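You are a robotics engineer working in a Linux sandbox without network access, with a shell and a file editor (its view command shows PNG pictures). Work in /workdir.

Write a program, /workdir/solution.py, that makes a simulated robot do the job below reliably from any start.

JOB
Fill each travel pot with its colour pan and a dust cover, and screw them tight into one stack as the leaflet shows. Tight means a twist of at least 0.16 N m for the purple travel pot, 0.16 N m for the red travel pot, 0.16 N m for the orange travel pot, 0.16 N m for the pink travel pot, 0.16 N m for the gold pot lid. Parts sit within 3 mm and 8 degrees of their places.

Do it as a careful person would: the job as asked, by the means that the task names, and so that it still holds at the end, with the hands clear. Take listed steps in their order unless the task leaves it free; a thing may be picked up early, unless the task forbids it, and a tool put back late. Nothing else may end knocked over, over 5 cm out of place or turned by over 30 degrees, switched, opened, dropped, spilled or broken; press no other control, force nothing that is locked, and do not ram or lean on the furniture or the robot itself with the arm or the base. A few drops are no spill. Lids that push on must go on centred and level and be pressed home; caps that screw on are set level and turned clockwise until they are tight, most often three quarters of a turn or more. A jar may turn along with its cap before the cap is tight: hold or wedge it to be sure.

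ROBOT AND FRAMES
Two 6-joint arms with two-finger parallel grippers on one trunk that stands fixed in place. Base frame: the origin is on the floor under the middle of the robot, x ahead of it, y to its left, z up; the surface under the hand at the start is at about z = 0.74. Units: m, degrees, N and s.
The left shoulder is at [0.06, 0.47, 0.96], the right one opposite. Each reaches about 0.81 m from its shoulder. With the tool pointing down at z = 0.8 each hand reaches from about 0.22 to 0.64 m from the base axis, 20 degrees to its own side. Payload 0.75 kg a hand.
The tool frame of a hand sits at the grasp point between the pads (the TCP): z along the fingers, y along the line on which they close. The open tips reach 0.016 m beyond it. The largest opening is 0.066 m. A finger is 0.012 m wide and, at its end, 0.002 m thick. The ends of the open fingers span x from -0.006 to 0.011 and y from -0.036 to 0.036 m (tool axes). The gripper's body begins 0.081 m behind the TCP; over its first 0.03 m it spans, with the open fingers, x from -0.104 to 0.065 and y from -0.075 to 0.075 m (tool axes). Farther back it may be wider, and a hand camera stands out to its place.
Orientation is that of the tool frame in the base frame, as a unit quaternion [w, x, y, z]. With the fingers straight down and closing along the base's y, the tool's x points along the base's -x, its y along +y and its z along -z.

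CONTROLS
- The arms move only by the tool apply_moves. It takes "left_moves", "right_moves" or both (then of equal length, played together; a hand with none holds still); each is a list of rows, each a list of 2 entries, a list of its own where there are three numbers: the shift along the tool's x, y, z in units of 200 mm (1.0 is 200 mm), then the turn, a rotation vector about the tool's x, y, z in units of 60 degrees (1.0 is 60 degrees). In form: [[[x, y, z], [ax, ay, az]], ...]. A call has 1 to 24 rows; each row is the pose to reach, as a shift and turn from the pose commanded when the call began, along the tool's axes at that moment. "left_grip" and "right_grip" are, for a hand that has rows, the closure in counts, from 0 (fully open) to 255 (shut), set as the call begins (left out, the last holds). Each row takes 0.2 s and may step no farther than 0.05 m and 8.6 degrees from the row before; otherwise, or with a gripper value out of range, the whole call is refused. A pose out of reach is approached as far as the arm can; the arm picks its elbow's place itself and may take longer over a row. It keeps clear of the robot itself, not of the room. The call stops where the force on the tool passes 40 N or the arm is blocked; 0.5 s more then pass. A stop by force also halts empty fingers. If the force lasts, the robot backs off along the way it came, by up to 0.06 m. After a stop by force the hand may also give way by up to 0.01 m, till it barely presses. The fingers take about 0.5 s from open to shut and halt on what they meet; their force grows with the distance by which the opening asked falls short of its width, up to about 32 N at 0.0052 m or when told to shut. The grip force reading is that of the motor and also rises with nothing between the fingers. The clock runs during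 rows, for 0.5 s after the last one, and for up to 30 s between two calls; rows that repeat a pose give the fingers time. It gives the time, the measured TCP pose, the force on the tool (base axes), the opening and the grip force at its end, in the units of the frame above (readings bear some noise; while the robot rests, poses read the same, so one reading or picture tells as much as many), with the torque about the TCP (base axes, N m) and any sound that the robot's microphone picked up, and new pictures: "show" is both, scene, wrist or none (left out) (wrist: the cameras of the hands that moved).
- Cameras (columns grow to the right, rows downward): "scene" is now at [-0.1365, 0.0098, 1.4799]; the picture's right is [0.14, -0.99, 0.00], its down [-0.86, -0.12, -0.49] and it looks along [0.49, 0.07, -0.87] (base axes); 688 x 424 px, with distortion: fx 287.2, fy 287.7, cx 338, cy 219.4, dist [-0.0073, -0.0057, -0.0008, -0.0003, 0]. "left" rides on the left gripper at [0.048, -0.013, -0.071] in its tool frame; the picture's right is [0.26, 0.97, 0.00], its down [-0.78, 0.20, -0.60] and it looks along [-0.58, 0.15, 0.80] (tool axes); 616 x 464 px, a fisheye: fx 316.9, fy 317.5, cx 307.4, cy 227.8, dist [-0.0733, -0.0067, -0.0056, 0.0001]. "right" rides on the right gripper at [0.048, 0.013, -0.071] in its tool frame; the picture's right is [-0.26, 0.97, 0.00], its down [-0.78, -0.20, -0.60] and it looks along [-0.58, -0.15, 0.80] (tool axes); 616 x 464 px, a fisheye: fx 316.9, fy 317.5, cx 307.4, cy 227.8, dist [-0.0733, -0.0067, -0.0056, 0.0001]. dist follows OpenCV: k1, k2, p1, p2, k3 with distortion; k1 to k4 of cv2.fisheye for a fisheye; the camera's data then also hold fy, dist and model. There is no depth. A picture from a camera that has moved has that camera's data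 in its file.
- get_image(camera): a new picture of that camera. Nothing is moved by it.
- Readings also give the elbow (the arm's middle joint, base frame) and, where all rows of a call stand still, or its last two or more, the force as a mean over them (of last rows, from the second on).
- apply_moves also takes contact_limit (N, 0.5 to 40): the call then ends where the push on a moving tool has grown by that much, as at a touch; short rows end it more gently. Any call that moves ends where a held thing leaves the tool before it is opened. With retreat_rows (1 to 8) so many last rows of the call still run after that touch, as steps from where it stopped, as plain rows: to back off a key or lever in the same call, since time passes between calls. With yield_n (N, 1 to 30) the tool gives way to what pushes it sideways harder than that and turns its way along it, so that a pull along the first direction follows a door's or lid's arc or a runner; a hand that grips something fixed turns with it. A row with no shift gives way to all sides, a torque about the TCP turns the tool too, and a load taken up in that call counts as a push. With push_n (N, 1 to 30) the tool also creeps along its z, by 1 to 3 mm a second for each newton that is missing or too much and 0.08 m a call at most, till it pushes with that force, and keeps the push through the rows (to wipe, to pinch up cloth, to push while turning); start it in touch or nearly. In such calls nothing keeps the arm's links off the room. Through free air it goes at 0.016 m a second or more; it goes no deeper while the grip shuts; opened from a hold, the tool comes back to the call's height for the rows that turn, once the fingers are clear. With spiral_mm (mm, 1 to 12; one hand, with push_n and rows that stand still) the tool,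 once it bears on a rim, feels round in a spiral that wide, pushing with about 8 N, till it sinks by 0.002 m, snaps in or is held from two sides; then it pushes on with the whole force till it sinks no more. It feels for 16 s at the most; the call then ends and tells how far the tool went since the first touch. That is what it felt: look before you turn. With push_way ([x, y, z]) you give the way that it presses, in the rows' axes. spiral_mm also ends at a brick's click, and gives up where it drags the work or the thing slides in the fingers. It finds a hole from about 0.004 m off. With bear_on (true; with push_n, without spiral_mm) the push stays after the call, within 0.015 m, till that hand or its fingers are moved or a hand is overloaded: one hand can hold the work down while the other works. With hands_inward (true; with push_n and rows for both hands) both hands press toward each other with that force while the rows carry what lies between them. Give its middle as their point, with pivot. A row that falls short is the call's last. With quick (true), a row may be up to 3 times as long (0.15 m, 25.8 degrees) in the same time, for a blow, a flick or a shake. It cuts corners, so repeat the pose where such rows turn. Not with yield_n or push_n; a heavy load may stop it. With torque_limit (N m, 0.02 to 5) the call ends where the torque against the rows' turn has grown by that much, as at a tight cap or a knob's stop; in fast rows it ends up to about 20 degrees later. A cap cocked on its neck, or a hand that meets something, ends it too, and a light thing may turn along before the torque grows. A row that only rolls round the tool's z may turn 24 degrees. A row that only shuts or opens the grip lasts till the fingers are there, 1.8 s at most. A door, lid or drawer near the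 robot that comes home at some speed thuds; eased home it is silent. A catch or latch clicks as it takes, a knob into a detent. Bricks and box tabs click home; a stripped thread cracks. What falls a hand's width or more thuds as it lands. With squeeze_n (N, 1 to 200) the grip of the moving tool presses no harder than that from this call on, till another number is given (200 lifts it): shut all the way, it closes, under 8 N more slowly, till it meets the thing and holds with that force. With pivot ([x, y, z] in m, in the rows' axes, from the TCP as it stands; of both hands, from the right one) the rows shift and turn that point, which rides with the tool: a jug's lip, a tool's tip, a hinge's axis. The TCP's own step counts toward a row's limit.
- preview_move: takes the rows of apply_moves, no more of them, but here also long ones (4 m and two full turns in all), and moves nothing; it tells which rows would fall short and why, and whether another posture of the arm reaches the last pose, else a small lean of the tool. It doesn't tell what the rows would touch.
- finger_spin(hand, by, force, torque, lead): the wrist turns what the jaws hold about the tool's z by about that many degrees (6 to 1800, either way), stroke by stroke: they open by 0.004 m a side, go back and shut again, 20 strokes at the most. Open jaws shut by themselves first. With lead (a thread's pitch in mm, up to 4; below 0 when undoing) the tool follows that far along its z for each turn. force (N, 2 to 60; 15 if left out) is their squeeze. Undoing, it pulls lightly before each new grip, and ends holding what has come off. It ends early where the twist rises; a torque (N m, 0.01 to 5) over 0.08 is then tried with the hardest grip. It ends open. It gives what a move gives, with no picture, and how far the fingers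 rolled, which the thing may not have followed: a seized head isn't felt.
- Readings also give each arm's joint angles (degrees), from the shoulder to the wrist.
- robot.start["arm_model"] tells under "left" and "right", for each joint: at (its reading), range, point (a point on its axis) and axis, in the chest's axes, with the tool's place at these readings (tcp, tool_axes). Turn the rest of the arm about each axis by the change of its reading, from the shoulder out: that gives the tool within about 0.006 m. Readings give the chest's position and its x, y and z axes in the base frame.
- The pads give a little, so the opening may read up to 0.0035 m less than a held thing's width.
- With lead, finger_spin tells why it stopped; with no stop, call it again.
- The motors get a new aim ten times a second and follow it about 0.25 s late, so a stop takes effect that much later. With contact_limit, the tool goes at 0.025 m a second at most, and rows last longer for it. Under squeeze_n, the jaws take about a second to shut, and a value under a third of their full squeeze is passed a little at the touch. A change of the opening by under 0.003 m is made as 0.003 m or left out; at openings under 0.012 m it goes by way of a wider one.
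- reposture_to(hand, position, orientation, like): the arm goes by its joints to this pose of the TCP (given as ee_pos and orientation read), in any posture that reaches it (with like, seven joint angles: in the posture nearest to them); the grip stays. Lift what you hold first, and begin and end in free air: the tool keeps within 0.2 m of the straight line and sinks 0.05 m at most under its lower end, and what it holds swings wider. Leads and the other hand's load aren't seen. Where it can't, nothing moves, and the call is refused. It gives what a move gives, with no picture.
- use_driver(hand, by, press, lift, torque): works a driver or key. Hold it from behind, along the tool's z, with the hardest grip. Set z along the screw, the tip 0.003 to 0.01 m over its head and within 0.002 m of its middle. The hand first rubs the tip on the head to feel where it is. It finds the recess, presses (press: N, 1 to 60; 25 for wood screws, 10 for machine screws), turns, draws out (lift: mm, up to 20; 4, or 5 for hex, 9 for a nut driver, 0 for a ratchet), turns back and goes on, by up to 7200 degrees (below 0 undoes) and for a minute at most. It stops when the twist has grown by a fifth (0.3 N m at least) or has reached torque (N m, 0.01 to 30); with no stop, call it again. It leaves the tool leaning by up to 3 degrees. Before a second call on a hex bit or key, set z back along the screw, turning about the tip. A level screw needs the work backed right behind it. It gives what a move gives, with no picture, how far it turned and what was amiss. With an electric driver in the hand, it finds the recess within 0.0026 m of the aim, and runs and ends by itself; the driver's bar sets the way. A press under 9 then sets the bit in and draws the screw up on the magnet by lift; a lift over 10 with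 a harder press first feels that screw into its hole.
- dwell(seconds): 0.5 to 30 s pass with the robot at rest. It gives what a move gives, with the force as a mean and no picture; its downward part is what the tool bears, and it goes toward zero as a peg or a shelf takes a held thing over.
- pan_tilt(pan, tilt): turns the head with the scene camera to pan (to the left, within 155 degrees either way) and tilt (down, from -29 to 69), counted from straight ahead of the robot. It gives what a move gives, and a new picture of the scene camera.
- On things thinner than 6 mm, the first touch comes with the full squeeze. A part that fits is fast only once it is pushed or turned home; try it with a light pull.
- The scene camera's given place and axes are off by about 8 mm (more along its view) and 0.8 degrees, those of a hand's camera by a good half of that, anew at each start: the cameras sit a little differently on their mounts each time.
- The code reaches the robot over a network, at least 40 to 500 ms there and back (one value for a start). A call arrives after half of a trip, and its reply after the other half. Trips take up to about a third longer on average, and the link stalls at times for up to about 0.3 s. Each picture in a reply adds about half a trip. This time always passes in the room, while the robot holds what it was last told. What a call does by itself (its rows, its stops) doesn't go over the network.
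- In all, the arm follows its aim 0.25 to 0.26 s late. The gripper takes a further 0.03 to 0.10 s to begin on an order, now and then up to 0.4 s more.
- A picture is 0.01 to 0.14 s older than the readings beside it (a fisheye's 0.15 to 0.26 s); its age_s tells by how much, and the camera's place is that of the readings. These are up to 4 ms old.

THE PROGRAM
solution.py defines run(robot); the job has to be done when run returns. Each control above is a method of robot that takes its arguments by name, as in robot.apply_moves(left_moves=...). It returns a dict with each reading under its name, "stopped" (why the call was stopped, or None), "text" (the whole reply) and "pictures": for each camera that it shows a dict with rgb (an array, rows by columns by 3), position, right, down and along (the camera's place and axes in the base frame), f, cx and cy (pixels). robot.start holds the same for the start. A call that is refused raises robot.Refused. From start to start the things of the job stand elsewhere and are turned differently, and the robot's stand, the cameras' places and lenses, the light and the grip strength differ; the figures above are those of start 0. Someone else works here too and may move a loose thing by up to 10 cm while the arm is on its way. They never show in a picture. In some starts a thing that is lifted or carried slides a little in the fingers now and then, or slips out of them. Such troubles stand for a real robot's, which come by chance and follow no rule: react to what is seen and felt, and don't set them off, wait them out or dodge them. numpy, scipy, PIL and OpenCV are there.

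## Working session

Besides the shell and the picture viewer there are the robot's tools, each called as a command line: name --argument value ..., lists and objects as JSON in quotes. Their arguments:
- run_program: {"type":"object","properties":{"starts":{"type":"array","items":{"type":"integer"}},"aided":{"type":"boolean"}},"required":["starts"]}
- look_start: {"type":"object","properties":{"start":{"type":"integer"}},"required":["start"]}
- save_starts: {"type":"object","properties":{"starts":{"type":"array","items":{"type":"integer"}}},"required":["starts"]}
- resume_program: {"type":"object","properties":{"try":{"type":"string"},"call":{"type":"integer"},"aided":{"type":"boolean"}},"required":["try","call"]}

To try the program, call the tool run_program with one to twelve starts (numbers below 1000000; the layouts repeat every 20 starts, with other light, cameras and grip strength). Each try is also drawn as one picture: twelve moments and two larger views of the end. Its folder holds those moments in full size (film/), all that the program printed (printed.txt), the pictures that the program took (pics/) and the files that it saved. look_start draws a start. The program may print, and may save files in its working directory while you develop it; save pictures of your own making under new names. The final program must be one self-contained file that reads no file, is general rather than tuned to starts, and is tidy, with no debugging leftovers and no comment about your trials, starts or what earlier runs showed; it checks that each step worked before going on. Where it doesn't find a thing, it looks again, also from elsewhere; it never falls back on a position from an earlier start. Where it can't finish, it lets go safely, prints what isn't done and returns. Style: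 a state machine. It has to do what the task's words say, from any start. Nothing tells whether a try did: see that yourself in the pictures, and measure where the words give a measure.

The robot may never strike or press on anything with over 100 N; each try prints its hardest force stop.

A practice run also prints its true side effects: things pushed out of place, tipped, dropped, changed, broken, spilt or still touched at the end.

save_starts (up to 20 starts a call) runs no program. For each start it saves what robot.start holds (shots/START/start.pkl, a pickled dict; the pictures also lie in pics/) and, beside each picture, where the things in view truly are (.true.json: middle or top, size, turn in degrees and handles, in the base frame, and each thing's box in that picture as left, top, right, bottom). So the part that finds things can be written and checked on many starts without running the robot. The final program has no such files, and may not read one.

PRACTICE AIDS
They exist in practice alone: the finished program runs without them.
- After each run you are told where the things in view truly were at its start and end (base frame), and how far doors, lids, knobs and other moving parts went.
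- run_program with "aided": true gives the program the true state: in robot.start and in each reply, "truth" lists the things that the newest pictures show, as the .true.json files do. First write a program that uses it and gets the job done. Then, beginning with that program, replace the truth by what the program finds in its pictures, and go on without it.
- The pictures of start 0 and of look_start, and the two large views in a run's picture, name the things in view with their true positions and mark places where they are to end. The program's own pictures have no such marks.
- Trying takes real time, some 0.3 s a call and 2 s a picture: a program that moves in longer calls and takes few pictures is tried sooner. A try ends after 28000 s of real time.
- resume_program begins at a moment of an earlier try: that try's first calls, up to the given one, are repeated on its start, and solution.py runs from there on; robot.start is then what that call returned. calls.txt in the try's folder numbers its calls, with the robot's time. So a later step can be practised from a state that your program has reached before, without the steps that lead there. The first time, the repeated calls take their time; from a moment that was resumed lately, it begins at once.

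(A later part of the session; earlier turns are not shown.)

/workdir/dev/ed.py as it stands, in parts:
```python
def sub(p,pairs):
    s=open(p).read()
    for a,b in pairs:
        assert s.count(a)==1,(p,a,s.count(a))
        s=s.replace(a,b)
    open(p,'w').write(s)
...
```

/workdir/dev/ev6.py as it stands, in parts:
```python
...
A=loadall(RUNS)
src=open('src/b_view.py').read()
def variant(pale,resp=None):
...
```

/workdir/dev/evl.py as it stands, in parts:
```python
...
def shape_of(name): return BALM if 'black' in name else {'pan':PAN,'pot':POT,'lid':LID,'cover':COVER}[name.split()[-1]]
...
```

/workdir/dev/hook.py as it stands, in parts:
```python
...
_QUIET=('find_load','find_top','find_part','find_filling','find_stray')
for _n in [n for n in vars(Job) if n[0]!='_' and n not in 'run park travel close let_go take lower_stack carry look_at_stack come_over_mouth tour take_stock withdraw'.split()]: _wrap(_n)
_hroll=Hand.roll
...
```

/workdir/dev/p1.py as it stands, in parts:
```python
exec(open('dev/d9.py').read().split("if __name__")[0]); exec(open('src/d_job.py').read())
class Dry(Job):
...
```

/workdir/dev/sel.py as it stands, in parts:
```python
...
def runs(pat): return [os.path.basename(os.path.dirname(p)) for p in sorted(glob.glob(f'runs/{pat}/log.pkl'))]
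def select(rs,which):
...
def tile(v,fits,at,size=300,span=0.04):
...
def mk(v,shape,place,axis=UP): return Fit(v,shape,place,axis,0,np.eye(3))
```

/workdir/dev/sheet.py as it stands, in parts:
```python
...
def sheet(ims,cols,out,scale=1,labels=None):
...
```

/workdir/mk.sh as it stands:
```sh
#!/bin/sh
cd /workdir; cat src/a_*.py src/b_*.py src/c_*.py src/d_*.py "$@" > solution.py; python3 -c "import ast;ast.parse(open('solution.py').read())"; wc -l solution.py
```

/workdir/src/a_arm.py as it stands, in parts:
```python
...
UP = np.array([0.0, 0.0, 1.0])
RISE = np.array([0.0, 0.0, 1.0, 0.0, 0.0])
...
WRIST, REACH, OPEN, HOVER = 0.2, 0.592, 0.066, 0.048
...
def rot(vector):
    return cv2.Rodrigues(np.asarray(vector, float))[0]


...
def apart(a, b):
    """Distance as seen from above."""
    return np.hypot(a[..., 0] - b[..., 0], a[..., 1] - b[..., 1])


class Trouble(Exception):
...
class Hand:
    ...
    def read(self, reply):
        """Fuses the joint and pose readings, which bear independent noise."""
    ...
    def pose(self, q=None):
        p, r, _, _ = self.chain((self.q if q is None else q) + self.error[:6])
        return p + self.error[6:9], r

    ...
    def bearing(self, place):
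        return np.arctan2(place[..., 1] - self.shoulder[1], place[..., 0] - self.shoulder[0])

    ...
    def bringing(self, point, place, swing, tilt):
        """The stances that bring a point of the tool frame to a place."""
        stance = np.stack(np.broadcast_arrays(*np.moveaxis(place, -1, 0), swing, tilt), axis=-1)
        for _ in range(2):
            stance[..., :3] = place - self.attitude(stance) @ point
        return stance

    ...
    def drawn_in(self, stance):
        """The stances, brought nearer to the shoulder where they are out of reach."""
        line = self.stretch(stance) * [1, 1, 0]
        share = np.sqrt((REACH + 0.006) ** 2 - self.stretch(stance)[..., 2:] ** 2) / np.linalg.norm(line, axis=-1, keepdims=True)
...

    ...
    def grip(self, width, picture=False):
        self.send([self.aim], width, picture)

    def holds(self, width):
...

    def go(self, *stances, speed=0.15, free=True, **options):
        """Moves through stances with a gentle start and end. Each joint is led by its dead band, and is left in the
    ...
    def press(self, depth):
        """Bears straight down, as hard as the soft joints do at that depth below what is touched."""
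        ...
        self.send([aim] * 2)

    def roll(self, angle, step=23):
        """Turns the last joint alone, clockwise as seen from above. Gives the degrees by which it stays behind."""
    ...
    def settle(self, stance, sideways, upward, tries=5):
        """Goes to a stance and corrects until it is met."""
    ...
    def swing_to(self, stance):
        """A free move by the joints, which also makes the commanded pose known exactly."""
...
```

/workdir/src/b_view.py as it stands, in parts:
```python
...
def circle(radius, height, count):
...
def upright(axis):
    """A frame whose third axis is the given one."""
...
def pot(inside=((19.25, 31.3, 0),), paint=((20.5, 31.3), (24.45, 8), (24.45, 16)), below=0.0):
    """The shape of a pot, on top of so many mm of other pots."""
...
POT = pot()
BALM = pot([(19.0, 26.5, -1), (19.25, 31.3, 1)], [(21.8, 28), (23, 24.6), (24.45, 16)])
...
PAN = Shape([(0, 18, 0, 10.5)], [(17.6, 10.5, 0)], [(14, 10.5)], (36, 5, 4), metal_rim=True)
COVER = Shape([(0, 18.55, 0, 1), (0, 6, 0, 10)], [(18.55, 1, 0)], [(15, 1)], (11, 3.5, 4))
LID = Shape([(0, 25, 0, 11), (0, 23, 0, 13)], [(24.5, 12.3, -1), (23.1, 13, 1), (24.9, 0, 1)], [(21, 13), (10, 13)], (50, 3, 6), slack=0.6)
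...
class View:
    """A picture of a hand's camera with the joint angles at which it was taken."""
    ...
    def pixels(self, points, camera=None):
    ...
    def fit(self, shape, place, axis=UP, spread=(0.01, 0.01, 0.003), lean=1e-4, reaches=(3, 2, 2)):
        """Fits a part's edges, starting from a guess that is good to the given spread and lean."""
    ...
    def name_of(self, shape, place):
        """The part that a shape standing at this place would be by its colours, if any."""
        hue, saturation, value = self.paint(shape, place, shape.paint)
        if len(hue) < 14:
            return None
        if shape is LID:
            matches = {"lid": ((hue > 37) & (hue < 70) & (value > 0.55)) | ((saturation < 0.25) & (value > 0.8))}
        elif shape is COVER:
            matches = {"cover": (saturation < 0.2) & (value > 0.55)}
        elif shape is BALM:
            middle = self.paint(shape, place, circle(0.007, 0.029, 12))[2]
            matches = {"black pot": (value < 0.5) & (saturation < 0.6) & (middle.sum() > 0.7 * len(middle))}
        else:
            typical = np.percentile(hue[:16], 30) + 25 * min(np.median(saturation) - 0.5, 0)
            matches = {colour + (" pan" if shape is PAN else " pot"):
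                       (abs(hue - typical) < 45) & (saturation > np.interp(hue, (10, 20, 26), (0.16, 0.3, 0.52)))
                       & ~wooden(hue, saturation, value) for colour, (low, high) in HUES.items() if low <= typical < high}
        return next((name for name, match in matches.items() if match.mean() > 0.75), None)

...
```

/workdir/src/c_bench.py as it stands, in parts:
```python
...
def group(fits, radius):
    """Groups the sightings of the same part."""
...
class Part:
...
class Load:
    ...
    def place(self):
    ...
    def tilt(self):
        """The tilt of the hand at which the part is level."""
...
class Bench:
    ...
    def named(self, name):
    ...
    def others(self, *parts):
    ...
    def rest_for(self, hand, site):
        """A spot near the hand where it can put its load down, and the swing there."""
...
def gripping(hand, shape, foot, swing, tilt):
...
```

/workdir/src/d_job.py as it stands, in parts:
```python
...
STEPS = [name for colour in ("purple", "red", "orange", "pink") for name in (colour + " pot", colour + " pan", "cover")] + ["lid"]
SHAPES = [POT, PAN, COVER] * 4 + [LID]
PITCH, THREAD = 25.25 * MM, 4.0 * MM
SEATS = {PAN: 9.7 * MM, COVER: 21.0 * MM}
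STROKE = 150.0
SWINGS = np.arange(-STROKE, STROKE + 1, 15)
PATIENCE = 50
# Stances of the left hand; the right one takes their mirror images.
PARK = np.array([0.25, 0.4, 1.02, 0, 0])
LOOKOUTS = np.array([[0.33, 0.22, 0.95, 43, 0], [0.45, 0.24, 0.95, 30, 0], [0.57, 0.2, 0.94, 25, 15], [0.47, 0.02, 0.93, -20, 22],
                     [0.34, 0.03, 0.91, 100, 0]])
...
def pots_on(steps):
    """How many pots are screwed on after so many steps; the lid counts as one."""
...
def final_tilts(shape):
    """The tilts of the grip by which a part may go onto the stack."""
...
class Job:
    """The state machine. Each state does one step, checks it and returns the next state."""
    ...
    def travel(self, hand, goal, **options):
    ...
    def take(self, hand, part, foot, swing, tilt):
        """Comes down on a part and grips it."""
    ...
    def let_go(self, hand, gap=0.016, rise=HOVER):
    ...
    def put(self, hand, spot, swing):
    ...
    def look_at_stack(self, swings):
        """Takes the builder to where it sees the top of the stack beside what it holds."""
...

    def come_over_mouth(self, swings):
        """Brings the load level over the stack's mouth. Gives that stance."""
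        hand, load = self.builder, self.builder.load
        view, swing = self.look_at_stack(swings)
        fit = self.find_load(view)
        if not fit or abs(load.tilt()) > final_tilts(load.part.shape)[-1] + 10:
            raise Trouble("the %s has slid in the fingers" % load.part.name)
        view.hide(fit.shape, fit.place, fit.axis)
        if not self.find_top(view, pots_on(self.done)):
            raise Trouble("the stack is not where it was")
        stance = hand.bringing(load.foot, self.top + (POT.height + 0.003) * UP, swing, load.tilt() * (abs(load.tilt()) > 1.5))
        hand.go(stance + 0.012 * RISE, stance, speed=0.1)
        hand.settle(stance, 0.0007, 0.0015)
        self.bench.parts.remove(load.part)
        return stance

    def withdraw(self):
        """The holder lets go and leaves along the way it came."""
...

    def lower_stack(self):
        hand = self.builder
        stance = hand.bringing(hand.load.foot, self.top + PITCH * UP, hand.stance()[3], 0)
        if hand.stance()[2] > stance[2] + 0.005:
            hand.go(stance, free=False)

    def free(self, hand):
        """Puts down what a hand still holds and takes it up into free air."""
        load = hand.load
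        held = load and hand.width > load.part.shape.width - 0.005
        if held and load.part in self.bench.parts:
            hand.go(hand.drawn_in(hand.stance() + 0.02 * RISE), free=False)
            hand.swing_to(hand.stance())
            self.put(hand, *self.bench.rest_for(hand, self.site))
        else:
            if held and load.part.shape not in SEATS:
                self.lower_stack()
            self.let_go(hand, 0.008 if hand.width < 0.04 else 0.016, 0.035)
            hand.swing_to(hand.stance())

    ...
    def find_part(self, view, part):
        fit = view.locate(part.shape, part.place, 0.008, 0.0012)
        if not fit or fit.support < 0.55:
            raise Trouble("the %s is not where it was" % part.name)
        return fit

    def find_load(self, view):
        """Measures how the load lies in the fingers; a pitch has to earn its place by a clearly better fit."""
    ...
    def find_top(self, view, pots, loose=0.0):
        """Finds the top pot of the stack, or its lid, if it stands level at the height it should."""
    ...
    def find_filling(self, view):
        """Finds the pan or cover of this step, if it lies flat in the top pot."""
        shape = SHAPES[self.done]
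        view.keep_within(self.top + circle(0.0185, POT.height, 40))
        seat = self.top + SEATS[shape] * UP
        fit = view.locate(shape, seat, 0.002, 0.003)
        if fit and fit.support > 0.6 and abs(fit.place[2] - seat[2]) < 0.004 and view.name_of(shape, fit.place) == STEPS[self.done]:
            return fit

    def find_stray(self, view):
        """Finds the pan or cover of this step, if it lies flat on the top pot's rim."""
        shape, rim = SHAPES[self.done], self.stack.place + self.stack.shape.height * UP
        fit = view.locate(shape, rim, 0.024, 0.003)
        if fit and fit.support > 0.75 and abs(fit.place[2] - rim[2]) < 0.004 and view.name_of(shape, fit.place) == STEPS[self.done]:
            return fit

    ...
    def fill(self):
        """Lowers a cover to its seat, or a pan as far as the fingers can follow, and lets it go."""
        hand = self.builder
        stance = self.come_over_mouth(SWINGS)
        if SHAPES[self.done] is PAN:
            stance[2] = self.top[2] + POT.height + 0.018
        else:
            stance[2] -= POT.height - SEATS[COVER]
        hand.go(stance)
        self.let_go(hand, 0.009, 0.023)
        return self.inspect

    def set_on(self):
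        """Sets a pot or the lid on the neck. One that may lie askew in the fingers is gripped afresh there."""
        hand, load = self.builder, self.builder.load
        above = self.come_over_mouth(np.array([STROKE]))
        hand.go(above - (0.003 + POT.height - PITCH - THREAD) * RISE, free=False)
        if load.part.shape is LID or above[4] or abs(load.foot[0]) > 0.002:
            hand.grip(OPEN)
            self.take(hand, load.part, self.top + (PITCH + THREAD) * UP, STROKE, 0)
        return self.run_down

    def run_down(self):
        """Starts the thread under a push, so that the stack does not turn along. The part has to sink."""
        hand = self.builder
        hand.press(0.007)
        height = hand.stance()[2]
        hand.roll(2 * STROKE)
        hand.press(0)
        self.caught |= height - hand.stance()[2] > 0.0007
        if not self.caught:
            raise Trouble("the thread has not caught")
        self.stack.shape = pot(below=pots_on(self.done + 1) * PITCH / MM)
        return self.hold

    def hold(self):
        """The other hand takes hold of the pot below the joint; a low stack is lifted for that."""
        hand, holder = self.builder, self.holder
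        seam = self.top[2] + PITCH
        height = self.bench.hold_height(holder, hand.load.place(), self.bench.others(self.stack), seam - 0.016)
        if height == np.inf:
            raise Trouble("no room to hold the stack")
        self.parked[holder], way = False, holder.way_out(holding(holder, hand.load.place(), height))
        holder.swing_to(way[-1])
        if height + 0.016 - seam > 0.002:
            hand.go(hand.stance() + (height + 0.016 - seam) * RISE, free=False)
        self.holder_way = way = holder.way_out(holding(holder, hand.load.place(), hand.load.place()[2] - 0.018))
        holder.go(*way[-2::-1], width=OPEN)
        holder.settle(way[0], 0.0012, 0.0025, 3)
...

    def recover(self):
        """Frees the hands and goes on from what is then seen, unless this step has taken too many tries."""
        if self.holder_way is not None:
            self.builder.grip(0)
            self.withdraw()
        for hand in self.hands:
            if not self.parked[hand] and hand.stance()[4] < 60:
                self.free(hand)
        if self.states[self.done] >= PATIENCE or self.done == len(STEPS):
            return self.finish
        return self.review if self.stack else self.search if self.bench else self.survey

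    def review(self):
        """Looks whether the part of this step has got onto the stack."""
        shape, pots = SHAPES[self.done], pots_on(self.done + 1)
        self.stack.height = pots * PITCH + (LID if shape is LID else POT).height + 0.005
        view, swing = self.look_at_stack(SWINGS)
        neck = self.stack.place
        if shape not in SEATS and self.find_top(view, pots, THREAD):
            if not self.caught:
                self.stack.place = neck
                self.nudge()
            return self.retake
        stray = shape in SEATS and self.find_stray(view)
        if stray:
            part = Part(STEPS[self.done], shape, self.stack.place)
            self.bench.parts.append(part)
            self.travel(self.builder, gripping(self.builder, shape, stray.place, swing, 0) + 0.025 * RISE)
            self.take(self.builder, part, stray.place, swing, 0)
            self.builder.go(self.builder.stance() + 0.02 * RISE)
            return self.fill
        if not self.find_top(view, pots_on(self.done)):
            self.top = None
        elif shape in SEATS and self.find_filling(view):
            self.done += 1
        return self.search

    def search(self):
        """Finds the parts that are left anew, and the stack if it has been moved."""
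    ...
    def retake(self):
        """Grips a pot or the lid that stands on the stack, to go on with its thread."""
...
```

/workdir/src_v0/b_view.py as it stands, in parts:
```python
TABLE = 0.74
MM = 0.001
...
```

```bash
cd /workdir && cp -r src src_v3 && cat dev/ed.py && python3 - <<'EOF'
exec(open('dev/ed.py').read())
P='src/d_job.py'
s=open(P).read()
def rep(a,b):
    global s
    assert s.count(a)==1,(s.count(a),a)
    s=s.replace(a,b)
def method(name,new):
    global s
    import re
    m=re.search(r'    def %s\(self.*?(?=\n    def |\n    # |\n\ndef )'%name,s,re.S)
    s=s[:m.start()]+new.strip('\n')+'\n'+s[m.end():]
rep('SEATS = {PAN: 9.7 * MM, COVER: 21.0 * MM}','SEATS = {PAN: 10.5 * MM, COVER: 21.0 * MM}')
rep('PATIENCE = 50\n','PATIENCE = 50\n# Aims for a landing on the neck, outward and sideways; the soft arm drifts outward where it bears on something.\nLANDINGS = MM * np.array([[-0.6, 0, 0], [-0.6, 0.7, 0], [-0.6, -0.7, 0]])\n')
method('come_over_mouth','''
    def come_over_mouth(self, swings, shift=(0, 0, 0)):
        """Brings the load level over the stack's mouth. Gives that stance."""
        hand, load = self.builder, self.builder.load
        view, swing = self.look_at_stack(swings)
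        if not self.find_load(view) or abs(load.tilt()) > final_tilts(load.part.shape)[-1] + 10:
            raise Trouble("the %s has slid in the fingers" % load.part.name)
        view.hide(load)
        if not self.find_top(view, pots_on(self.done)):
            raise Trouble("the stack is not where it was")
        aim = self.top + rot(hand.bearing(self.top) * UP) @ shift + (POT.height + 0.003) * UP
        stance = hand.bringing(load.foot, aim, swing, load.tilt() * (abs(load.tilt()) > 1.5))
        hand.go(stance + 0.012 * RISE, stance, speed=0.1)
        hand.settle(stance, 0.0007, 0.0015)
        return stance
''')
method('lower_stack','''
    def lower_stack(self, loose=0.0):
        hand = self.builder
        stance = hand.bringing(hand.load.foot, self.top + (PITCH + loose) * UP, hand.stance()[3], 0)
        if hand.stance()[2] > stance[2] + 0.005:
            hand.go(stance, free=False)

    def on_neck(self, hand):
        """Whether the hand holds a pot or the lid that it has set on the stack."""
        part = hand.load and hand.load.part
        return part and hand.holds(part.shape.width) and part not in self.bench.parts and part.shape not in SEATS

    def note_thread(self, caught):
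        pots = pots_on(self.done + caught)
        self.caught, self.stack.shape = caught, pot(below=pots * PITCH / MM) if pots else BALM
        self.stack.height = self.stack.shape.height
''')
method('free','''
    def free(self, hand):
        """Puts down what a hand still holds and takes it up into free air."""
        load = hand.load
        if load and hand.width > load.part.shape.width - 0.005 and load.part in self.bench.parts:
            hand.go(hand.drawn_in(hand.stance() + 0.02 * RISE), free=False)
            hand.swing_to(hand.stance())
            self.put(hand, *self.bench.rest_for(hand, self.site))
        else:
            self.let_go(hand, 0.008 if hand.width < 0.04 else 0.016, 0.035)
            hand.swing_to(hand.stance())
''')
rep('''        if fit and fit.support > 0.6 and abs(fit.place[2] - seat[2]) < 0.004 and''','''        if fit and fit.support > 0.6 and abs(fit.place[2] - seat[2]) < 0.005 and''')
rep('''        if fit and fit.support > 0.75 and abs(fit.place[2] - rim[2]) < 0.004 and view.name_of(shape, fit.place) == STEPS[self.done]:
            return fit''','''        if (fit and fit.support > 0.75 and apart(fit.place, rim) > 0.003 and abs(fit.place[2] - rim[2]) < 0.004
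                and view.name_of(shape, fit.place) == STEPS[self.done]):
            return fit''')
rep('''        stance = self.come_over_mouth(SWINGS)
''','''        stance = self.come_over_mouth(SWINGS)
        self.bench.parts.remove(hand.load.part)
''')
method('set_on','''
    def set_on(self):
        """Sets a pot or the lid on the neck, anew if it stays up on the rim. One that may lie askew in the fingers is
        gripped afresh there."""
        hand, load = self.builder, self.builder.load
        for landing, shift in enumerate(LANDINGS):
            if landing:
                hand.go(hand.stance() + 0.01 * RISE, free=False)
            seated = self.come_over_mouth(np.array([STROKE]), shift) - (0.003 + POT.height - PITCH - THREAD) * RISE
            hand.go(seated, free=False)
            hand.press(0.007)
            if hand.stance()[2] < seated[2] + 0.0016:
                break
        self.bench.parts.remove(load.part)
        if load.part.shape is LID or seated[4] or abs(load.foot[0]) > 0.002:
            hand.press(0)
            hand.grip(OPEN)
            self.take(hand, load.part, self.top + (PITCH + THREAD) * UP, STROKE, 0)
        return self.run_down
''')
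method('run_down','''
    def run_down(self):
        """Starts the thread under a push, so that the stack does not turn along. The part has to sink."""
        hand = self.builder
        hand.press(0.007)
        height = hand.stance()[2]
        hand.roll(2 * STROKE)
        hand.press(0)
        self.note_thread(height - hand.stance()[2] > 0.0007)
        return self.hold if self.caught else self.try_thread

    def try_thread(self):
        """Lifts the pot or lid on the neck, and looks whether the stack comes along or stays behind."""
        hand = self.builder
        hand.go(hand.stance() + 0.012 * RISE, free=False)
        hand.swing_to(hand.stance())
        self.stack.height = pots_on(self.done + 1) * PITCH + LID.height
        view, _ = self.look_at_stack(np.clip(hand.stance()[3:4], -STROKE, STROKE))
        view.hide(hand.load)
        self.note_thread(not self.find_top(view, pots_on(self.done)))
        if self.caught:
            self.lower_stack(THREAD)
            return self.hold
        self.bench.parts.append(hand.load.part)
        return self.set_on
''')
method('recover','''
    def recover(self):
        """Frees the hands and goes on from what is then seen, unless this step has taken too many tries."""
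        patient = self.states[self.done] < PATIENCE and self.done < len(STEPS)
        if self.holder_way is not None:
            self.builder.grip(0)
            self.withdraw()
        if self.builder and self.on_neck(self.builder):
            self.lower_stack(THREAD)
            if patient:
                return self.try_thread
        for hand in self.hands:
            if not self.parked[hand] and hand.stance()[4] < 60:
                self.free(hand)
        if not patient:
            return self.finish
        return self.review if self.stack else self.search if self.bench else self.survey
''')
method('review','''
    def review(self):
        """Looks whether the part of this step has got onto the stack, and takes it up if it is not yet in its place."""
        hand, shape, pots = self.builder, SHAPES[self.done], pots_on(self.done + 1)
        self.stack.height = pots * PITCH + (LID if shape is LID else POT).height + 0.005
        view, swing = self.look_at_stack(SWINGS)
        neck = self.stack.place
        if shape not in SEATS and self.find_top(view, pots, THREAD):
            self.retake(self.top + THREAD / 2 * UP * (not self.caught), STROKE)
            self.stack.place, self.top = neck, neck + pots_on(self.done) * PITCH * UP
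            return self.try_thread
        if self.find_top(view, pots_on(self.done)):
            self.note_thread(False)
        else:
            self.top = None
        if shape in SEATS and self.top is not None and self.find_filling(view):
            self.done += 1
        elif shape in SEATS and (stray := self.find_stray(View(hand))):
            self.retake(stray.place, swing)
            self.bench.parts.append(hand.load.part)
            hand.go(hand.stance() + 0.02 * RISE)
            return self.fill
        return self.search
''')
import re
m=re.search(r'    def retake\(self.*?(?=\n    def )',s,re.S); s=s[:m.start()]+s[m.end()+1:]
rep('''    def lower_stack(self, loose''','''    def retake(self, foot, swing):
        """Grips the part of this step where it lies on the stack."""
        hand, part = self.builder, Part(STEPS[self.done], SHAPES[self.done], self.stack.place)
        self.bench.parts = self.bench.others(*self.bench.named(part.name) * (part.shape is not COVER))
        self.travel(hand, gripping(hand, part.shape, foot, swing, 0) + 0.035 * RISE)
        self.take(hand, part, foot, swing, 0)

    def lower_stack(self, loose''')
open(P,'w').write(s)
P='src/b_view.py'; s=open(P).read()
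method('hide','''
    def hide(self, load):
        """Takes a held part out of the picture."""
        position, turn = self.hand.pose(self.q)
        points = np.vstack([circle(outer + 0.0015, height, 24) for _, outer, *heights in load.part.shape.solids for height in heights])
        points = position + (load.foot + points @ upright(turn @ load.axis).T @ turn) @ turn.T
        cv2.fillConvexPoly(self.mask, cv2.convexHull(np.int32(self.pixels(points))), 0)
''')
rep('''(saturation < 0.2) & (value > 0.55)}''','''(saturation < 0.22) & (value > 0.4)}''')
open(P,'w').write(s)
EOF
python3 --version; grep -rn "hide(" dev/*.py | head; cat dev/e1.py
```

```text
def sub(p,pairs):
    s=open(p).read()
    for a,b in pairs:
        assert s.count(a)==1,(p,a,s.count(a))
        s=s.replace(a,b)
    open(p,'w').write(s)
def cut(p,a,b,new):
    s=open(p).read(); i=s.index(a); j=s.index(b,i); open(p,'w').write(s[:i]+new+s[j:])
Python 3.13.15
dev/ev3.py:22:            ld=mkload(v); v.hide(ld.part.shape,p+r@ld.foot,r@ld.axis)
dev/t4.py:9:        sh=SH[L['load'][0].split()[-1]]; v.hide(sh,P+R@L['load'][1],R@L['load'][2])
exec(open('dev/sel.py').read())
from collections import Counter,defaultdict
seen=defaultdict(list); ims=[];names=[]; fp=[]; per=defaultdict(lambda:defaultdict(int))
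want=sys.argv[2] if len(sys.argv)>2 else 'lid'
for r in runs(sys.argv[1]):
  D=pickle.load(open(f'runs/{r}/log.pkl','rb'))['log']; ks=[k for k,v in enumerate(D) if v['tag']=='survey']; 
  ks+=[k for k,v in enumerate(D) if v['tag']=='search'][:10]; ks+=[k for k,v in enumerate(D) if v['tag']=='search'][-28:-10]; del D
  for v in select([r],set(ks)):
    F=v.detect(); eye=v.camera()[0]
    for f in F:
        if not any(n==f.name and apart(t,f.place)<0.008 for n,t,_ in v.T): fp.append((v.id,f.name,f.place.round(3),round(f.support,2),[n for n,t,_ in v.T if apart(t,f.place)<0.04]))
    for n,t,tilt in v.T:
        if t[2]>TABLE or tilt>5: continue
        sh=shape_of(n); 
        if v.shows(v.pixels(t+circle(sh.radius,sh.height,16))).mean()<0.9 or apart(t,eye)>1.1*(eye[2]-TABLE-0.015): continue
        if v.log['stack'] is not None and apart(t,v.log['stack'])<0.1: continue
        ok=any(n==f.name and apart(t,f.place)<0.008 for f in F); seen[n].append(ok)
        if not ok and want in n:
            f=v.locate(sh,t,0.004); s=f'{v.id} {f and round(f.support,2)} {f and v.name_of(sh,f.place)} w{int(v.on_wood(sh,t))}'
            ims.append(tile(v,[f],t+0.008*UP,214)); names.append(s)
for n,o in seen.items(): print(n,len(o),'%.2f'%np.mean(o))
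print(len(fp)); [print(f) for f in fp[:30]]
if ims: sheet(ims[:42],7,'view/a.png',1,names[:42])
```

```bash
cd /workdir && python3 - <<'EOF'
exec(open('dev/ed.py').read())
sub('src/b_view.py',[('''position + (load.foot + points @ upright(turn @ load.axis).T @ turn) @ turn.T''','''position + (load.foot + points @ upright(load.axis).T) @ turn.T''')])
sub('src/d_job.py',[
('''        self.bench.parts = self.bench.others(*self.bench.named(part.name) * (part.shape is not COVER))
''',''),
('''        else:
            self.let_go(hand, 0.008 if hand.width < 0.04 else 0.016, 0.035)
            hand.swing_to(hand.stance())
''','''            return
        if load:
            self.bench.parts = self.bench.others(load.part)
        self.let_go(hand, 0.008 if hand.width < 0.04 else 0.016, 0.035)
        hand.swing_to(hand.stance())
'''),
('''            self.retake(self.top + THREAD / 2 * UP * (not self.caught), STROKE)
            self.stack.place, self.top = neck, neck + pots_on(self.done) * PITCH * UP
''','''            foot = self.top + THREAD / 2 * UP * (not self.caught)
            self.stack.place, self.top = neck, neck + pots_on(self.done) * PITCH * UP
            self.retake(foot, STROKE)
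'''),
('pots_on(self.done + 1) * PITCH + LID.height\n','pots_on(self.done + 1) * PITCH + POT.height\n'),
])
sub('dev/hook.py',[("lower_stack carry","lower_stack on_neck note_thread carry")])
EOF
./mk.sh dev/hook.py; time python3 dev/e1.py '024_*' cover
```

```text
1476 solution.py
cover 225 1.00
red pot 43 1.00
orange pot 59 0.98
red pan 54 1.00
pink pan 61 0.98
purple pot 33 0.97
pink pot 55 0.96
black pot 34 1.00
orange pan 43 0.74
purple pan 35 1.00
lid 76 0.97
19
('24_0:41', 'purple pot', array([ 0.5, -0.1,  0.7]), np.float64(0.67), ['black pot', 'purple pan', 'cover', 'purple pot'])
('24_0:43', 'purple pot', array([ 0.5, -0.1,  0.7]), np.float64(0.71), ['black pot', 'purple pan', 'cover', 'purple pot'])
('24_0:137', 'purple pot', array([ 0.5, -0.1,  0.7]), np.float64(0.61), ['black pot', 'purple pan', 'cover', 'purple pot'])
('24_0:138', 'red pan', array([ 0.4, -0.1,  0.7]), np.float64(0.61), ['red pot'])
('24_1:6', 'purple pan', array([ 0.5, -0.1,  0.7]), np.float64(0.61), ['purple pot'])
('24_1:8', 'cover', array([ 0.5, -0.3,  0.7]), np.float64(1.0), ['pink pan'])
('24_1:8', 'cover', array([ 0.4, -0.5,  0.7]), np.float64(0.68), [])
('24_16:44', 'red pot', array([0.5, 0.2, 0.7]), np.float64(0.9), ['pink pot'])
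('24_16:48', 'red pot', array([0.5, 0.2, 0.7]), np.float64(0.79), ['pink pot'])
('24_16:250', 'cover', array([ 0.7, -0.5,  0.7]), np.float64(0.65), [])
('24_18:28', 'purple pot', array([0.4, 0.1, 0.7]), np.float64(0.75), ['black pot', 'purple pan', 'cover', 'purple pot'])
('24_18:29', 'purple pot', array([0.3, 0.1, 0.7]), np.float64(0.7), ['black pot', 'purple pan', 'cover', 'purple pot'])
('24_18:32', 'purple pot', array([0.3, 0.1, 0.7]), np.float64(0.64), ['black pot', 'purple pan', 'cover', 'purple pot'])
('24_18:220', 'purple pot', array([0.4, 0.1, 0.7]), np.float64(0.65), ['black pot', 'purple pan', 'cover', 'purple pot'])
('24_18:220', 'cover', array([ 0.3, -0.2,  0.7]), np.float64(0.86), [])
('24_18:230', 'purple pot', array([0.4, 0.1, 0.7]), np.float64(0.66), ['black pot', 'purple pan', 'cover', 'purple pot'])
('24_19:7', 'cover', array([ 0.4, -0.4,  0.7]), np.float64(0.68), [])
('24_3:21', 'lid', array([ 0.5, -0.1,  0.7]), np.float64(0.76), ['black pot'])
('24_3:196', 'cover', array([0.7, 0.6, 0.7]), np.float64(0.7), [])
real	0m57.911s
user	0m57.777s
sys	0m0.849s
```

```bash
cd /workdir && python3 - <<'EOF'
exec(open('dev/ed.py').read())
sub('src/b_view.py',[('''            matches = {"cover": (saturation < 0.22) & (value > 0.4)}''','''            shaded = place[2] > TABLE + 0.02
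            matches = {"cover": (saturation < 0.2 + 0.04 * shaded) & (value > 0.55 - 0.2 * shaded)}''')])
EOF
./mk.sh dev/hook.py; time python3 dev/e1.py '024_*' 'orange pan' | grep -v "'black pot', 'purple"
```

```text
1477 solution.py
cover 225 1.00
red pot 43 1.00
orange pot 59 0.98
red pan 54 1.00
pink pan 61 0.98
purple pot 33 0.97
pink pot 55 0.96
black pot 34 1.00
orange pan 43 0.74
purple pan 35 1.00
lid 76 0.97
16
('24_0:138', 'red pan', array([ 0.4, -0.1,  0.7]), np.float64(0.61), ['red pot'])
('24_1:6', 'purple pan', array([ 0.5, -0.1,  0.7]), np.float64(0.61), ['purple pot'])
('24_1:8', 'purple pan', array([ 0.5, -0.3,  0.7]), np.float64(1.0), ['pink pan'])
('24_16:44', 'red pot', array([0.5, 0.2, 0.7]), np.float64(0.9), ['pink pot'])
('24_16:48', 'red pot', array([0.5, 0.2, 0.7]), np.float64(0.79), ['pink pot'])
('24_16:250', 'cover', array([ 0.7, -0.5,  0.7]), np.float64(0.65), [])
('24_3:21', 'lid', array([ 0.5, -0.1,  0.7]), np.float64(0.76), ['black pot'])
('24_3:196', 'cover', array([0.7, 0.6, 0.7]), np.float64(0.7), [])
real	0m57.851s
user	0m57.886s
sys	0m0.778s
```

View /workdir/view/a.png

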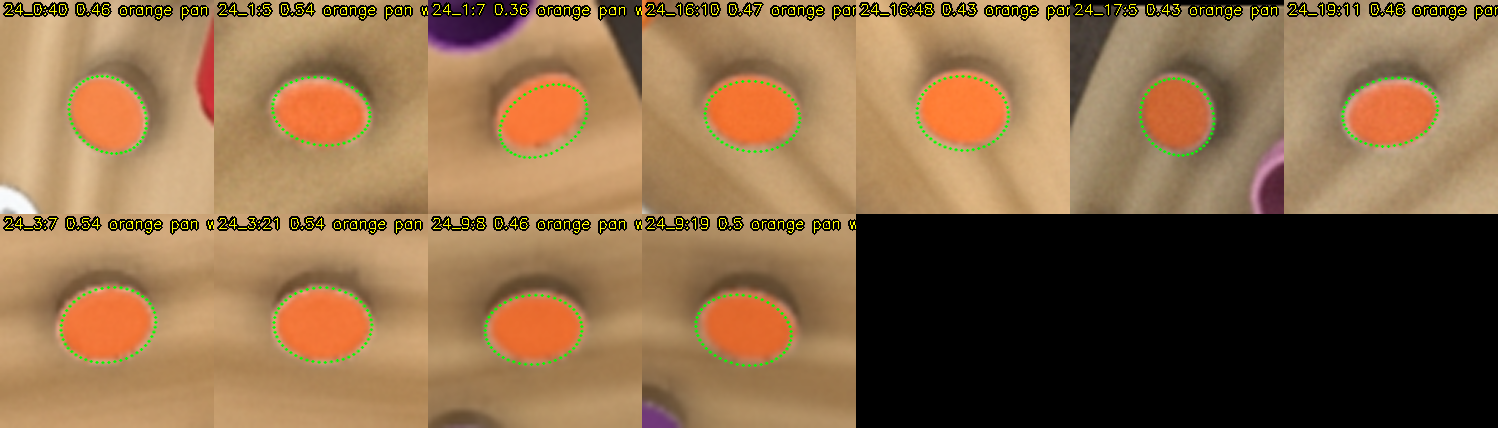

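```bash
cd /workdir && cat > dev/t3.py <<'EOF'
exec(open('dev/sel.py').read())
import re
from collections import Counter,defaultdict
C=defaultdict(Counter); ims=[];names=[]
for r in runs('023_*')+runs('024_*'):
    L=open(f'runs/{r}/trace.txt').read().split('\n'); info={}
    for i,l in enumerate(L):
        m=re.match(r'PICK \d+ (left|right) (.*?) real',l)
        if m:
            for k in range(i,min(i+14,len(L)-1)):
                m2=re.match(r'\s+view (\d+)',L[k])
                if m2:
                    m3=re.search(r'find_part: support (\S+) \[(.*?)\]',L[k+1])
                    if m3: info[int(m2.group(1))]=(m.group(2),float(m3.group(1)),np.array(list(map(float,m3.group(2).split())))/1000)
                    break
    for v in select([r],set(info)):
        n,s,p=info[v.k]; got=v.name_of(shape_of(n),p); C[n][got]+=1
        if got!=n or s<0.7: ims.append(tile(v,[mk(v,shape_of(n),p)],p+0.008*UP,214)); names.append(f'{v.id} {got} {s}')
for n,c in C.items(): print(n,dict(c))
if ims: sheet(ims[:42],7,'view/a.png',1,names[:42])
EOF
python3 dev/t3.py
```

```text
cover {'cover': 98}
black pot {'black pot': 22}
purple pot {'purple pot': 33}
purple pan {'purple pan': 28}
red pot {'red pot': 32}
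red pan {'red pan': 20}
orange pot {'orange pot': 30}
orange pan {'orange pan': 23}
pink pot {'pink pot': 33}
pink pan {'pink pan': 21}
lid {'lid': 24, None: 4}
```

View /workdir/view/a.png

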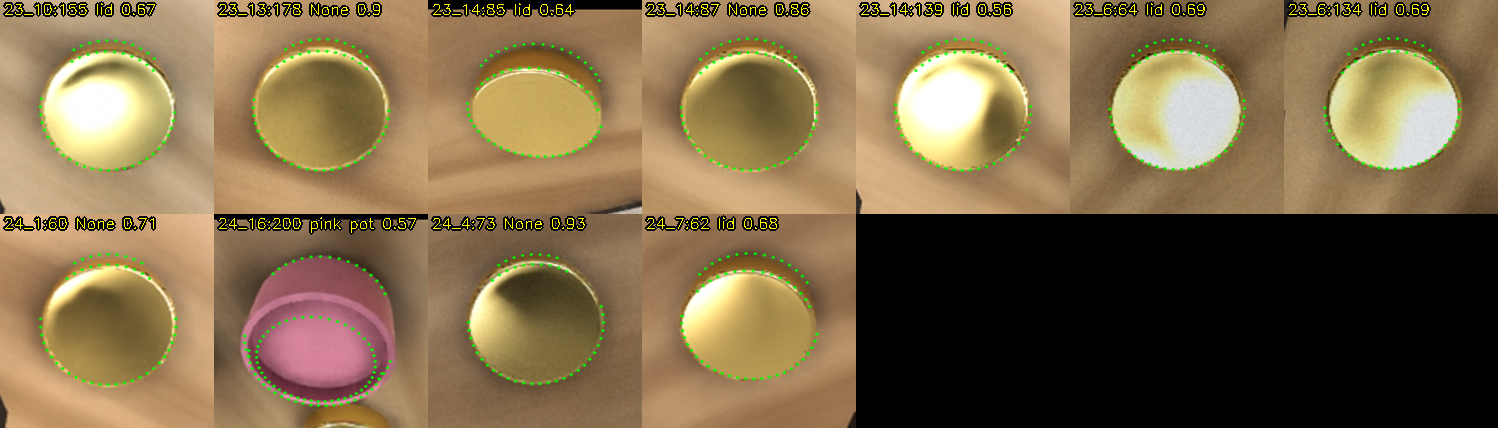

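```bash
cd /workdir && python3 - <<'EOF'
exec(open('dev/ed.py').read())
sub('src/d_job.py',[('''        if not fit or fit.support < 0.55:
            raise Trouble("the %s is not where it was" % part.name)
''','''        if not fit or fit.support < (0.48 if part.shape is LID else 0.55):
            raise Trouble("the %s is not where it was" % part.name)
        if part is not self.stack and view.name_of(part.shape, fit.place) not in (part.name, None):
            raise Trouble("another part lies in the place of the " + part.name)
''')])
EOF
cat > dev/inj1.py <<'EOF'


# ---- aim errors put in to exercise the recovery
_L0=LANDINGS.copy(); _seen=set()
def _once(k):
    if k in _seen: return False
    _seen.add(k); return True
_so=Job.set_on
def _set_on(self):
    global LANDINGS
    LANDINGS=_L0.copy()
    if _once(('so',self.done)):
        if self.done==0: LANDINGS[0]=[0.003,0,0]
        if self.done==3: LANDINGS[:]=[[0.003,0,0],[0,0.003,0],[0.002,-0.002,0]]
        if self.done==12: LANDINGS[0]=[0.001,0.003,0]
    r=_so(self)
    if self.done==9 and _once('drop'):
        self.builder.press(0); self.builder.grip(OPEN); self.builder.load=None; raise Trouble('test: let go')
    return r
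Job.set_on=_set_on
_rd=Job.run_down
def _run_down(self):
    r=_rd(self)
    if self.done in(6,12) and _once(('rd',self.done)): self.note_thread(False); return self.try_thread
    return r
Job.run_down=_run_down
EOF
./mk.sh dev/hook.py dev/inj1.py
```

```text
1505 solution.py
```

run_program --starts '[16,18,0,3]' --aided true

```text
start 16: the program ran to its end; ended at 2185 s after 659 calls; force stops 0; side effects: none; picture: runs/025_start16/film.png
truly, at the start (base frame, m): black balm pot middle [0.412, 0.241, 0.756], turned -31.0 degrees; purple colour pan middle [0.599, -0.151, 0.745], turned 73.0 degrees; dust cover middle [0.5, 0.109, 0.745], turned -142.0 degrees; red colour pan middle [0.391, 0.153, 0.745], turned 100.0 degrees; dust cover middle [0.333, -0.057, 0.745], turned 48.0 degrees; orange colour pan middle [0.575, 0.053, 0.745], turned 50.0 degrees; dust cover middle [0.495, -0.145, 0.745], turned 94.0 degrees; pink colour pan middle [0.495, -0.073, 0.745], turned 73.0 degrees; dust cover middle [0.355, -0.154, 0.745], turned -135.0 degrees; purple travel pot middle [0.563, 0.184, 0.756], turned -2.0 degrees; red travel pot middle [0.33, 0.242, 0.756], turned 113.0 degrees; orange travel pot middle [0.573, -0.03, 0.756], turned -110.0 degrees; pink travel pot middle [0.393, 0.078, 0.756], turned -174.0 degrees; gold pot lid middle [0.406, -0.04, 0.746], turned 168.0 degrees; toss basket middle [0.508, 0.535, 0.768], turned -90.0 degrees; micellar water bottle middle [0.328, -0.32, 0.791], turned -90.0 degrees
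truly, at the end (base frame, m): black balm pot middle [0.432, -0.107, 0.756], turned -157.0 degrees; dust cover middle [0.5, 0.109, 0.745], turned -142.0 degrees; red colour pan middle [0.391, 0.153, 0.745], turned 100.0 degrees; dust cover middle [0.333, -0.057, 0.745], turned 48.0 degrees; orange colour pan middle [0.575, 0.053, 0.745], turned 50.0 degrees; dust cover middle [0.495, -0.145, 0.745], turned 94.0 degrees; pink colour pan middle [0.495, -0.073, 0.745], turned 73.0 degrees; purple travel pot middle [0.432, -0.107, 0.781], turned 90.0 degrees; red travel pot middle [0.432, -0.107, 0.811], turned 58.0 degrees; orange travel pot middle [0.573, -0.03, 0.756], turned -110.0 degrees; pink travel pot middle [0.393, 0.078, 0.756], turned -174.0 degrees; gold pot lid middle [0.406, -0.04, 0.746], turned 168.0 degrees; micellar water bottle middle [0.328, -0.32, 0.791], turned -90.0 degrees; white bottle cap middle [0.398, -0.32, 0.749], turned -90.0 degrees; bamboo caddy middle [0.428, -0.475, 0.756], turned -90.0 degrees; cotton pad jar middle [0.478, -0.315, 0.773], turned -90.0 degrees
Trouble after 3 of 13 steps: the red pot is not where it was
Trouble after 3 of 13 steps: the stack is not where it was
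Trouble after 3 of 13 steps: the stack is not found
Trouble after 3 of 13 steps: the stack is not found
Trouble after 3 of 13 steps: the stack is not found
Trouble after 3 of 13 steps: the stack is not found
Trouble after 3 of 13 steps: the stack is not found
Trouble after 3 of 13 steps: the stack is not found
Trouble after 3 of 13 steps: the stack is not found
Trouble after 3 of 13 steps: the stack is not found
Trouble after 3 of 13 steps: the stack is not found
Trouble after 3 of 13 steps: the stack is not found
Trouble after 3 of 13 steps: the stack is not found
Trouble after 3 of 13 steps: the stack is not found
Trouble after 3 of 13 steps: the stack is not found
Trouble after 3 of 13 steps: the stack is not found
Trouble after 3 of 13 steps: too many tries
Not done: red pot, red pan, cover, orange pot, orange pan, cover, pink pot, pink pan, cover, lid
done 3 calls 659 views 312 real 2429

start 18: the program ran to its end; ended at 1107 s after 510 calls; force stops 0; side effects: none; picture: runs/025_start18/film.png
truly, at the start (base frame, m): black balm pot middle [0.482, 0.021, 0.756], turned -161.0 degrees; purple colour pan middle [0.372, 0.058, 0.745], turned -132.0 degrees; dust cover middle [0.61, 0.207, 0.745], turned 33.0 degrees; red colour pan middle [0.599, 0.091, 0.745], turned 43.0 degrees; dust cover middle [0.555, -0.042, 0.745], turned -33.0 degrees; orange colour pan middle [0.295, 0.131, 0.745], turned -102.0 degrees; dust cover middle [0.368, -0.076, 0.745], turned -172.0 degrees; pink colour pan middle [0.332, 0.228, 0.745], turned -149.0 degrees; dust cover middle [0.456, 0.114, 0.745], turned 150.0 degrees; purple travel pot middle [0.426, 0.286, 0.756], turned 67.0 degrees; red travel pot middle [0.594, 0.38, 0.756], turned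 54.0 degrees; orange travel pot middle [0.424, 0.195, 0.756], turned 41.0 degrees; pink travel pot middle [0.534, 0.2, 0.756], turned -69.0 degrees; gold pot lid middle [0.309, 0.303, 0.746], turned -23.0 degrees; micellar water bottle middle [0.328, -0.17, 0.791], turned -90.0 degrees; white bottle cap middle [0.398, -0.17, 0.749], turned -90.0 degrees
truly, at the end (base frame, m): black balm pot middle [0.35, 0.078, 0.756], turned 133.0 degrees; purple travel pot middle [0.35, 0.078, 0.781], turned -49.0 degrees; red travel pot middle [0.35, 0.078, 0.806], turned -140.0 degrees; orange travel pot middle [0.35, 0.078, 0.831], turned -122.0 degrees; pink travel pot middle [0.35, 0.078, 0.857], turned 109.0 degrees; gold pot lid middle [0.35, 0.078, 0.872], turned -143.0 degrees; micellar water bottle middle [0.328, -0.17, 0.791], turned -90.0 degrees; bamboo caddy middle [0.428, -0.325, 0.756], turned -90.0 degrees; white bottle cap middle [0.398, -0.17, 0.749], turned -90.0 degrees; cotton pad jar middle [0.478, -0.165, 0.773], turned -90.0 degrees
Trouble after 9 of 13 steps: test: let go
The stack is filled and tight.
done 13 calls 510 views 69 real 1651

start 0: the program ran to its end; ended at 1163 s after 557 calls; force stops 0; side effects: none; picture: runs/025_start0/film.png
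truly, at the start (base frame, m): black balm pot middle [0.536, -0.113, 0.756], turned 122.0 degrees; purple colour pan middle [0.371, -0.239, 0.745], turned 27.0 degrees; dust cover middle [0.278, -0.207, 0.745], turned 70.0 degrees; red colour pan middle [0.516, 0.042, 0.745], turned 69.0 degrees; dust cover middle [0.503, -0.248, 0.745], turned -5.0 degrees; orange colour pan middle [0.329, -0.125, 0.745], turned -118.0 degrees; dust cover middle [0.435, -0.111, 0.745], turned -30.0 degrees; pink colour pan middle [0.427, 0.035, 0.745], turned -9.0 degrees; dust cover middle [0.403, 0.196, 0.745], turned 149.0 degrees; purple travel pot middle [0.486, 0.112, 0.756], turned -14.0 degrees; red travel pot middle [0.312, 0.094, 0.756], turned -107.0 degrees; orange travel pot middle [0.31, 0.181, 0.756], turned -164.0 degrees; pink travel pot middle [0.586, 0.163, 0.756], turned -74.0 degrees; gold pot lid middle [0.336, -0.047, 0.746], turned -76.0 degrees; micellar water bottle middle [0.328, -0.37, 0.791], turned -90.0 degrees; white bottle cap middle [0.398, -0.37, 0.749], turned -90.0 degrees
truly, at the end (base frame, m): black balm pot middle [0.467, -0.125, 0.756], turned 151.0 degrees; dust cover middle [0.467, -0.125, 0.867], turned 165.0 degrees; purple travel pot middle [0.467, -0.125, 0.781], turned -78.0 degrees; red travel pot middle [0.467, -0.125, 0.806], turned -53.0 degrees; orange travel pot middle [0.467, -0.125, 0.831], turned -177.0 degrees; pink travel pot middle [0.467, -0.125, 0.857], turned -94.0 degrees; gold pot lid middle [0.467, -0.125, 0.872], turned -150.0 degrees; micellar water bottle middle [0.328, -0.37, 0.791], turned -90.0 degrees; white bottle cap middle [0.398, -0.37, 0.749], turned -90.0 degrees; cotton pad jar middle [0.478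, -0.365, 0.773], turned -90.0 degrees; bamboo caddy middle [0.428, -0.525, 0.756], turned -90.0 degrees; toss basket middle [0.508, 0.485, 0.768], turned -90.0 degrees; bamboo jar lid middle [0.568, -0.36, 0.747], turned -90.0 degrees; purple lip cream middle [0.463, 0.67, 0.773], turned -88.0 degrees; face brush middle [0.623, -0.46, 0.787], turned -90.0 degrees
Trouble after 9 of 13 steps: test: let go
The stack is filled and tight.
done 13 calls 557 views 74 real 1731

start 3: the program ran to its end; ended at 1541 s after 659 calls; force stops 0; side effects: none; picture: runs/025_start3/film.png
truly, at the start (base frame, m): black balm pot middle [0.492, -0.104, 0.756], turned -143.0 degrees; purple colour pan middle [0.606, -0.157, 0.745], turned 73.0 degrees; dust cover middle [0.58, -0.336, 0.745], turned -105.0 degrees; red colour pan middle [0.506, -0.354, 0.745], turned -25.0 degrees; dust cover middle [0.392, -0.396, 0.745], turned 26.0 degrees; orange colour pan middle [0.505, -0.204, 0.745], turned -151.0 degrees; dust cover middle [0.404, 0.02, 0.745], turned 11.0 degrees; pink colour pan middle [0.317, -0.165, 0.745], turned -23.0 degrees; dust cover middle [0.481, -0.286, 0.745], turned 149.0 degrees; purple travel pot middle [0.397, -0.133, 0.756], turned 12.0 degrees; red travel pot middle [0.588, -0.022, 0.756], turned 122.0 degrees; orange travel pot middle [0.376, 0.09, 0.756], turned -80.0 degrees; pink travel pot middle [0.336, -0.019, 0.756], turned -1.0 degrees; gold pot lid middle [0.553, 0.062, 0.746], turned 9.0 degrees; micellar water bottle middle [0.378, -0.47, 0.791], turned -90.0 degrees; white bottle cap middle [0.448, -0.47, 0.749], turned -90.0 degrees
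truly, at the end (base frame, m): black balm pot middle [0.45, -0.087, 0.756], turned -119.0 degrees; purple travel pot middle [0.45, -0.087, 0.781], turned 1.0 degrees; red travel pot middle [0.45, -0.087, 0.806], turned -165.0 degrees; orange travel pot middle [0.45, -0.087, 0.831], turned 32.0 degrees; pink travel pot middle [0.45, -0.087, 0.857], turned -164.0 degrees; gold pot lid middle [0.45, -0.087, 0.872], turned -171.0 degrees; micellar water bottle middle [0.378, -0.47, 0.791], turned -90.0 degrees; white bottle cap middle [0.448, -0.47, 0.749], turned -90.0 degrees; cotton pad jar middle [0.528, -0.465, 0.773], turned -90.0 degrees; pink lip cream middle [0.513, 0.505, 0.773], turned -98.0 degrees; toss basket middle [0.558, 0.385, 0.768], turned -90.0 degrees; purple lip cream middle [0.513, 0.57, 0.773], turned -88.0 degrees; brown lip cream middle [0.588, 0.505, 0.789], turned -83.0 degrees; bamboo caddy middle [0.478, -0.625, 0.756], turned -90.0 degrees; orange lip cream middle [0.588, 0.57, 0.789], turned -93.0 degrees
Trouble after 3 of 13 steps: no way to move the red pot
Trouble after 3 of 13 steps: no way to move the red pot
Trouble after 3 of 13 steps: no way to move the red pot
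Trouble after 3 of 13 steps: no way to move the red pot
Trouble after 3 of 13 steps: no way to move the red pot
Trouble after 3 of 13 steps: no way to move the red pot
Trouble after 3 of 13 steps: no way to move the red pot
Trouble after 9 of 13 steps: test: let go
The stack is filled and tight.
done 13 calls 659 views 144 real 2139
```

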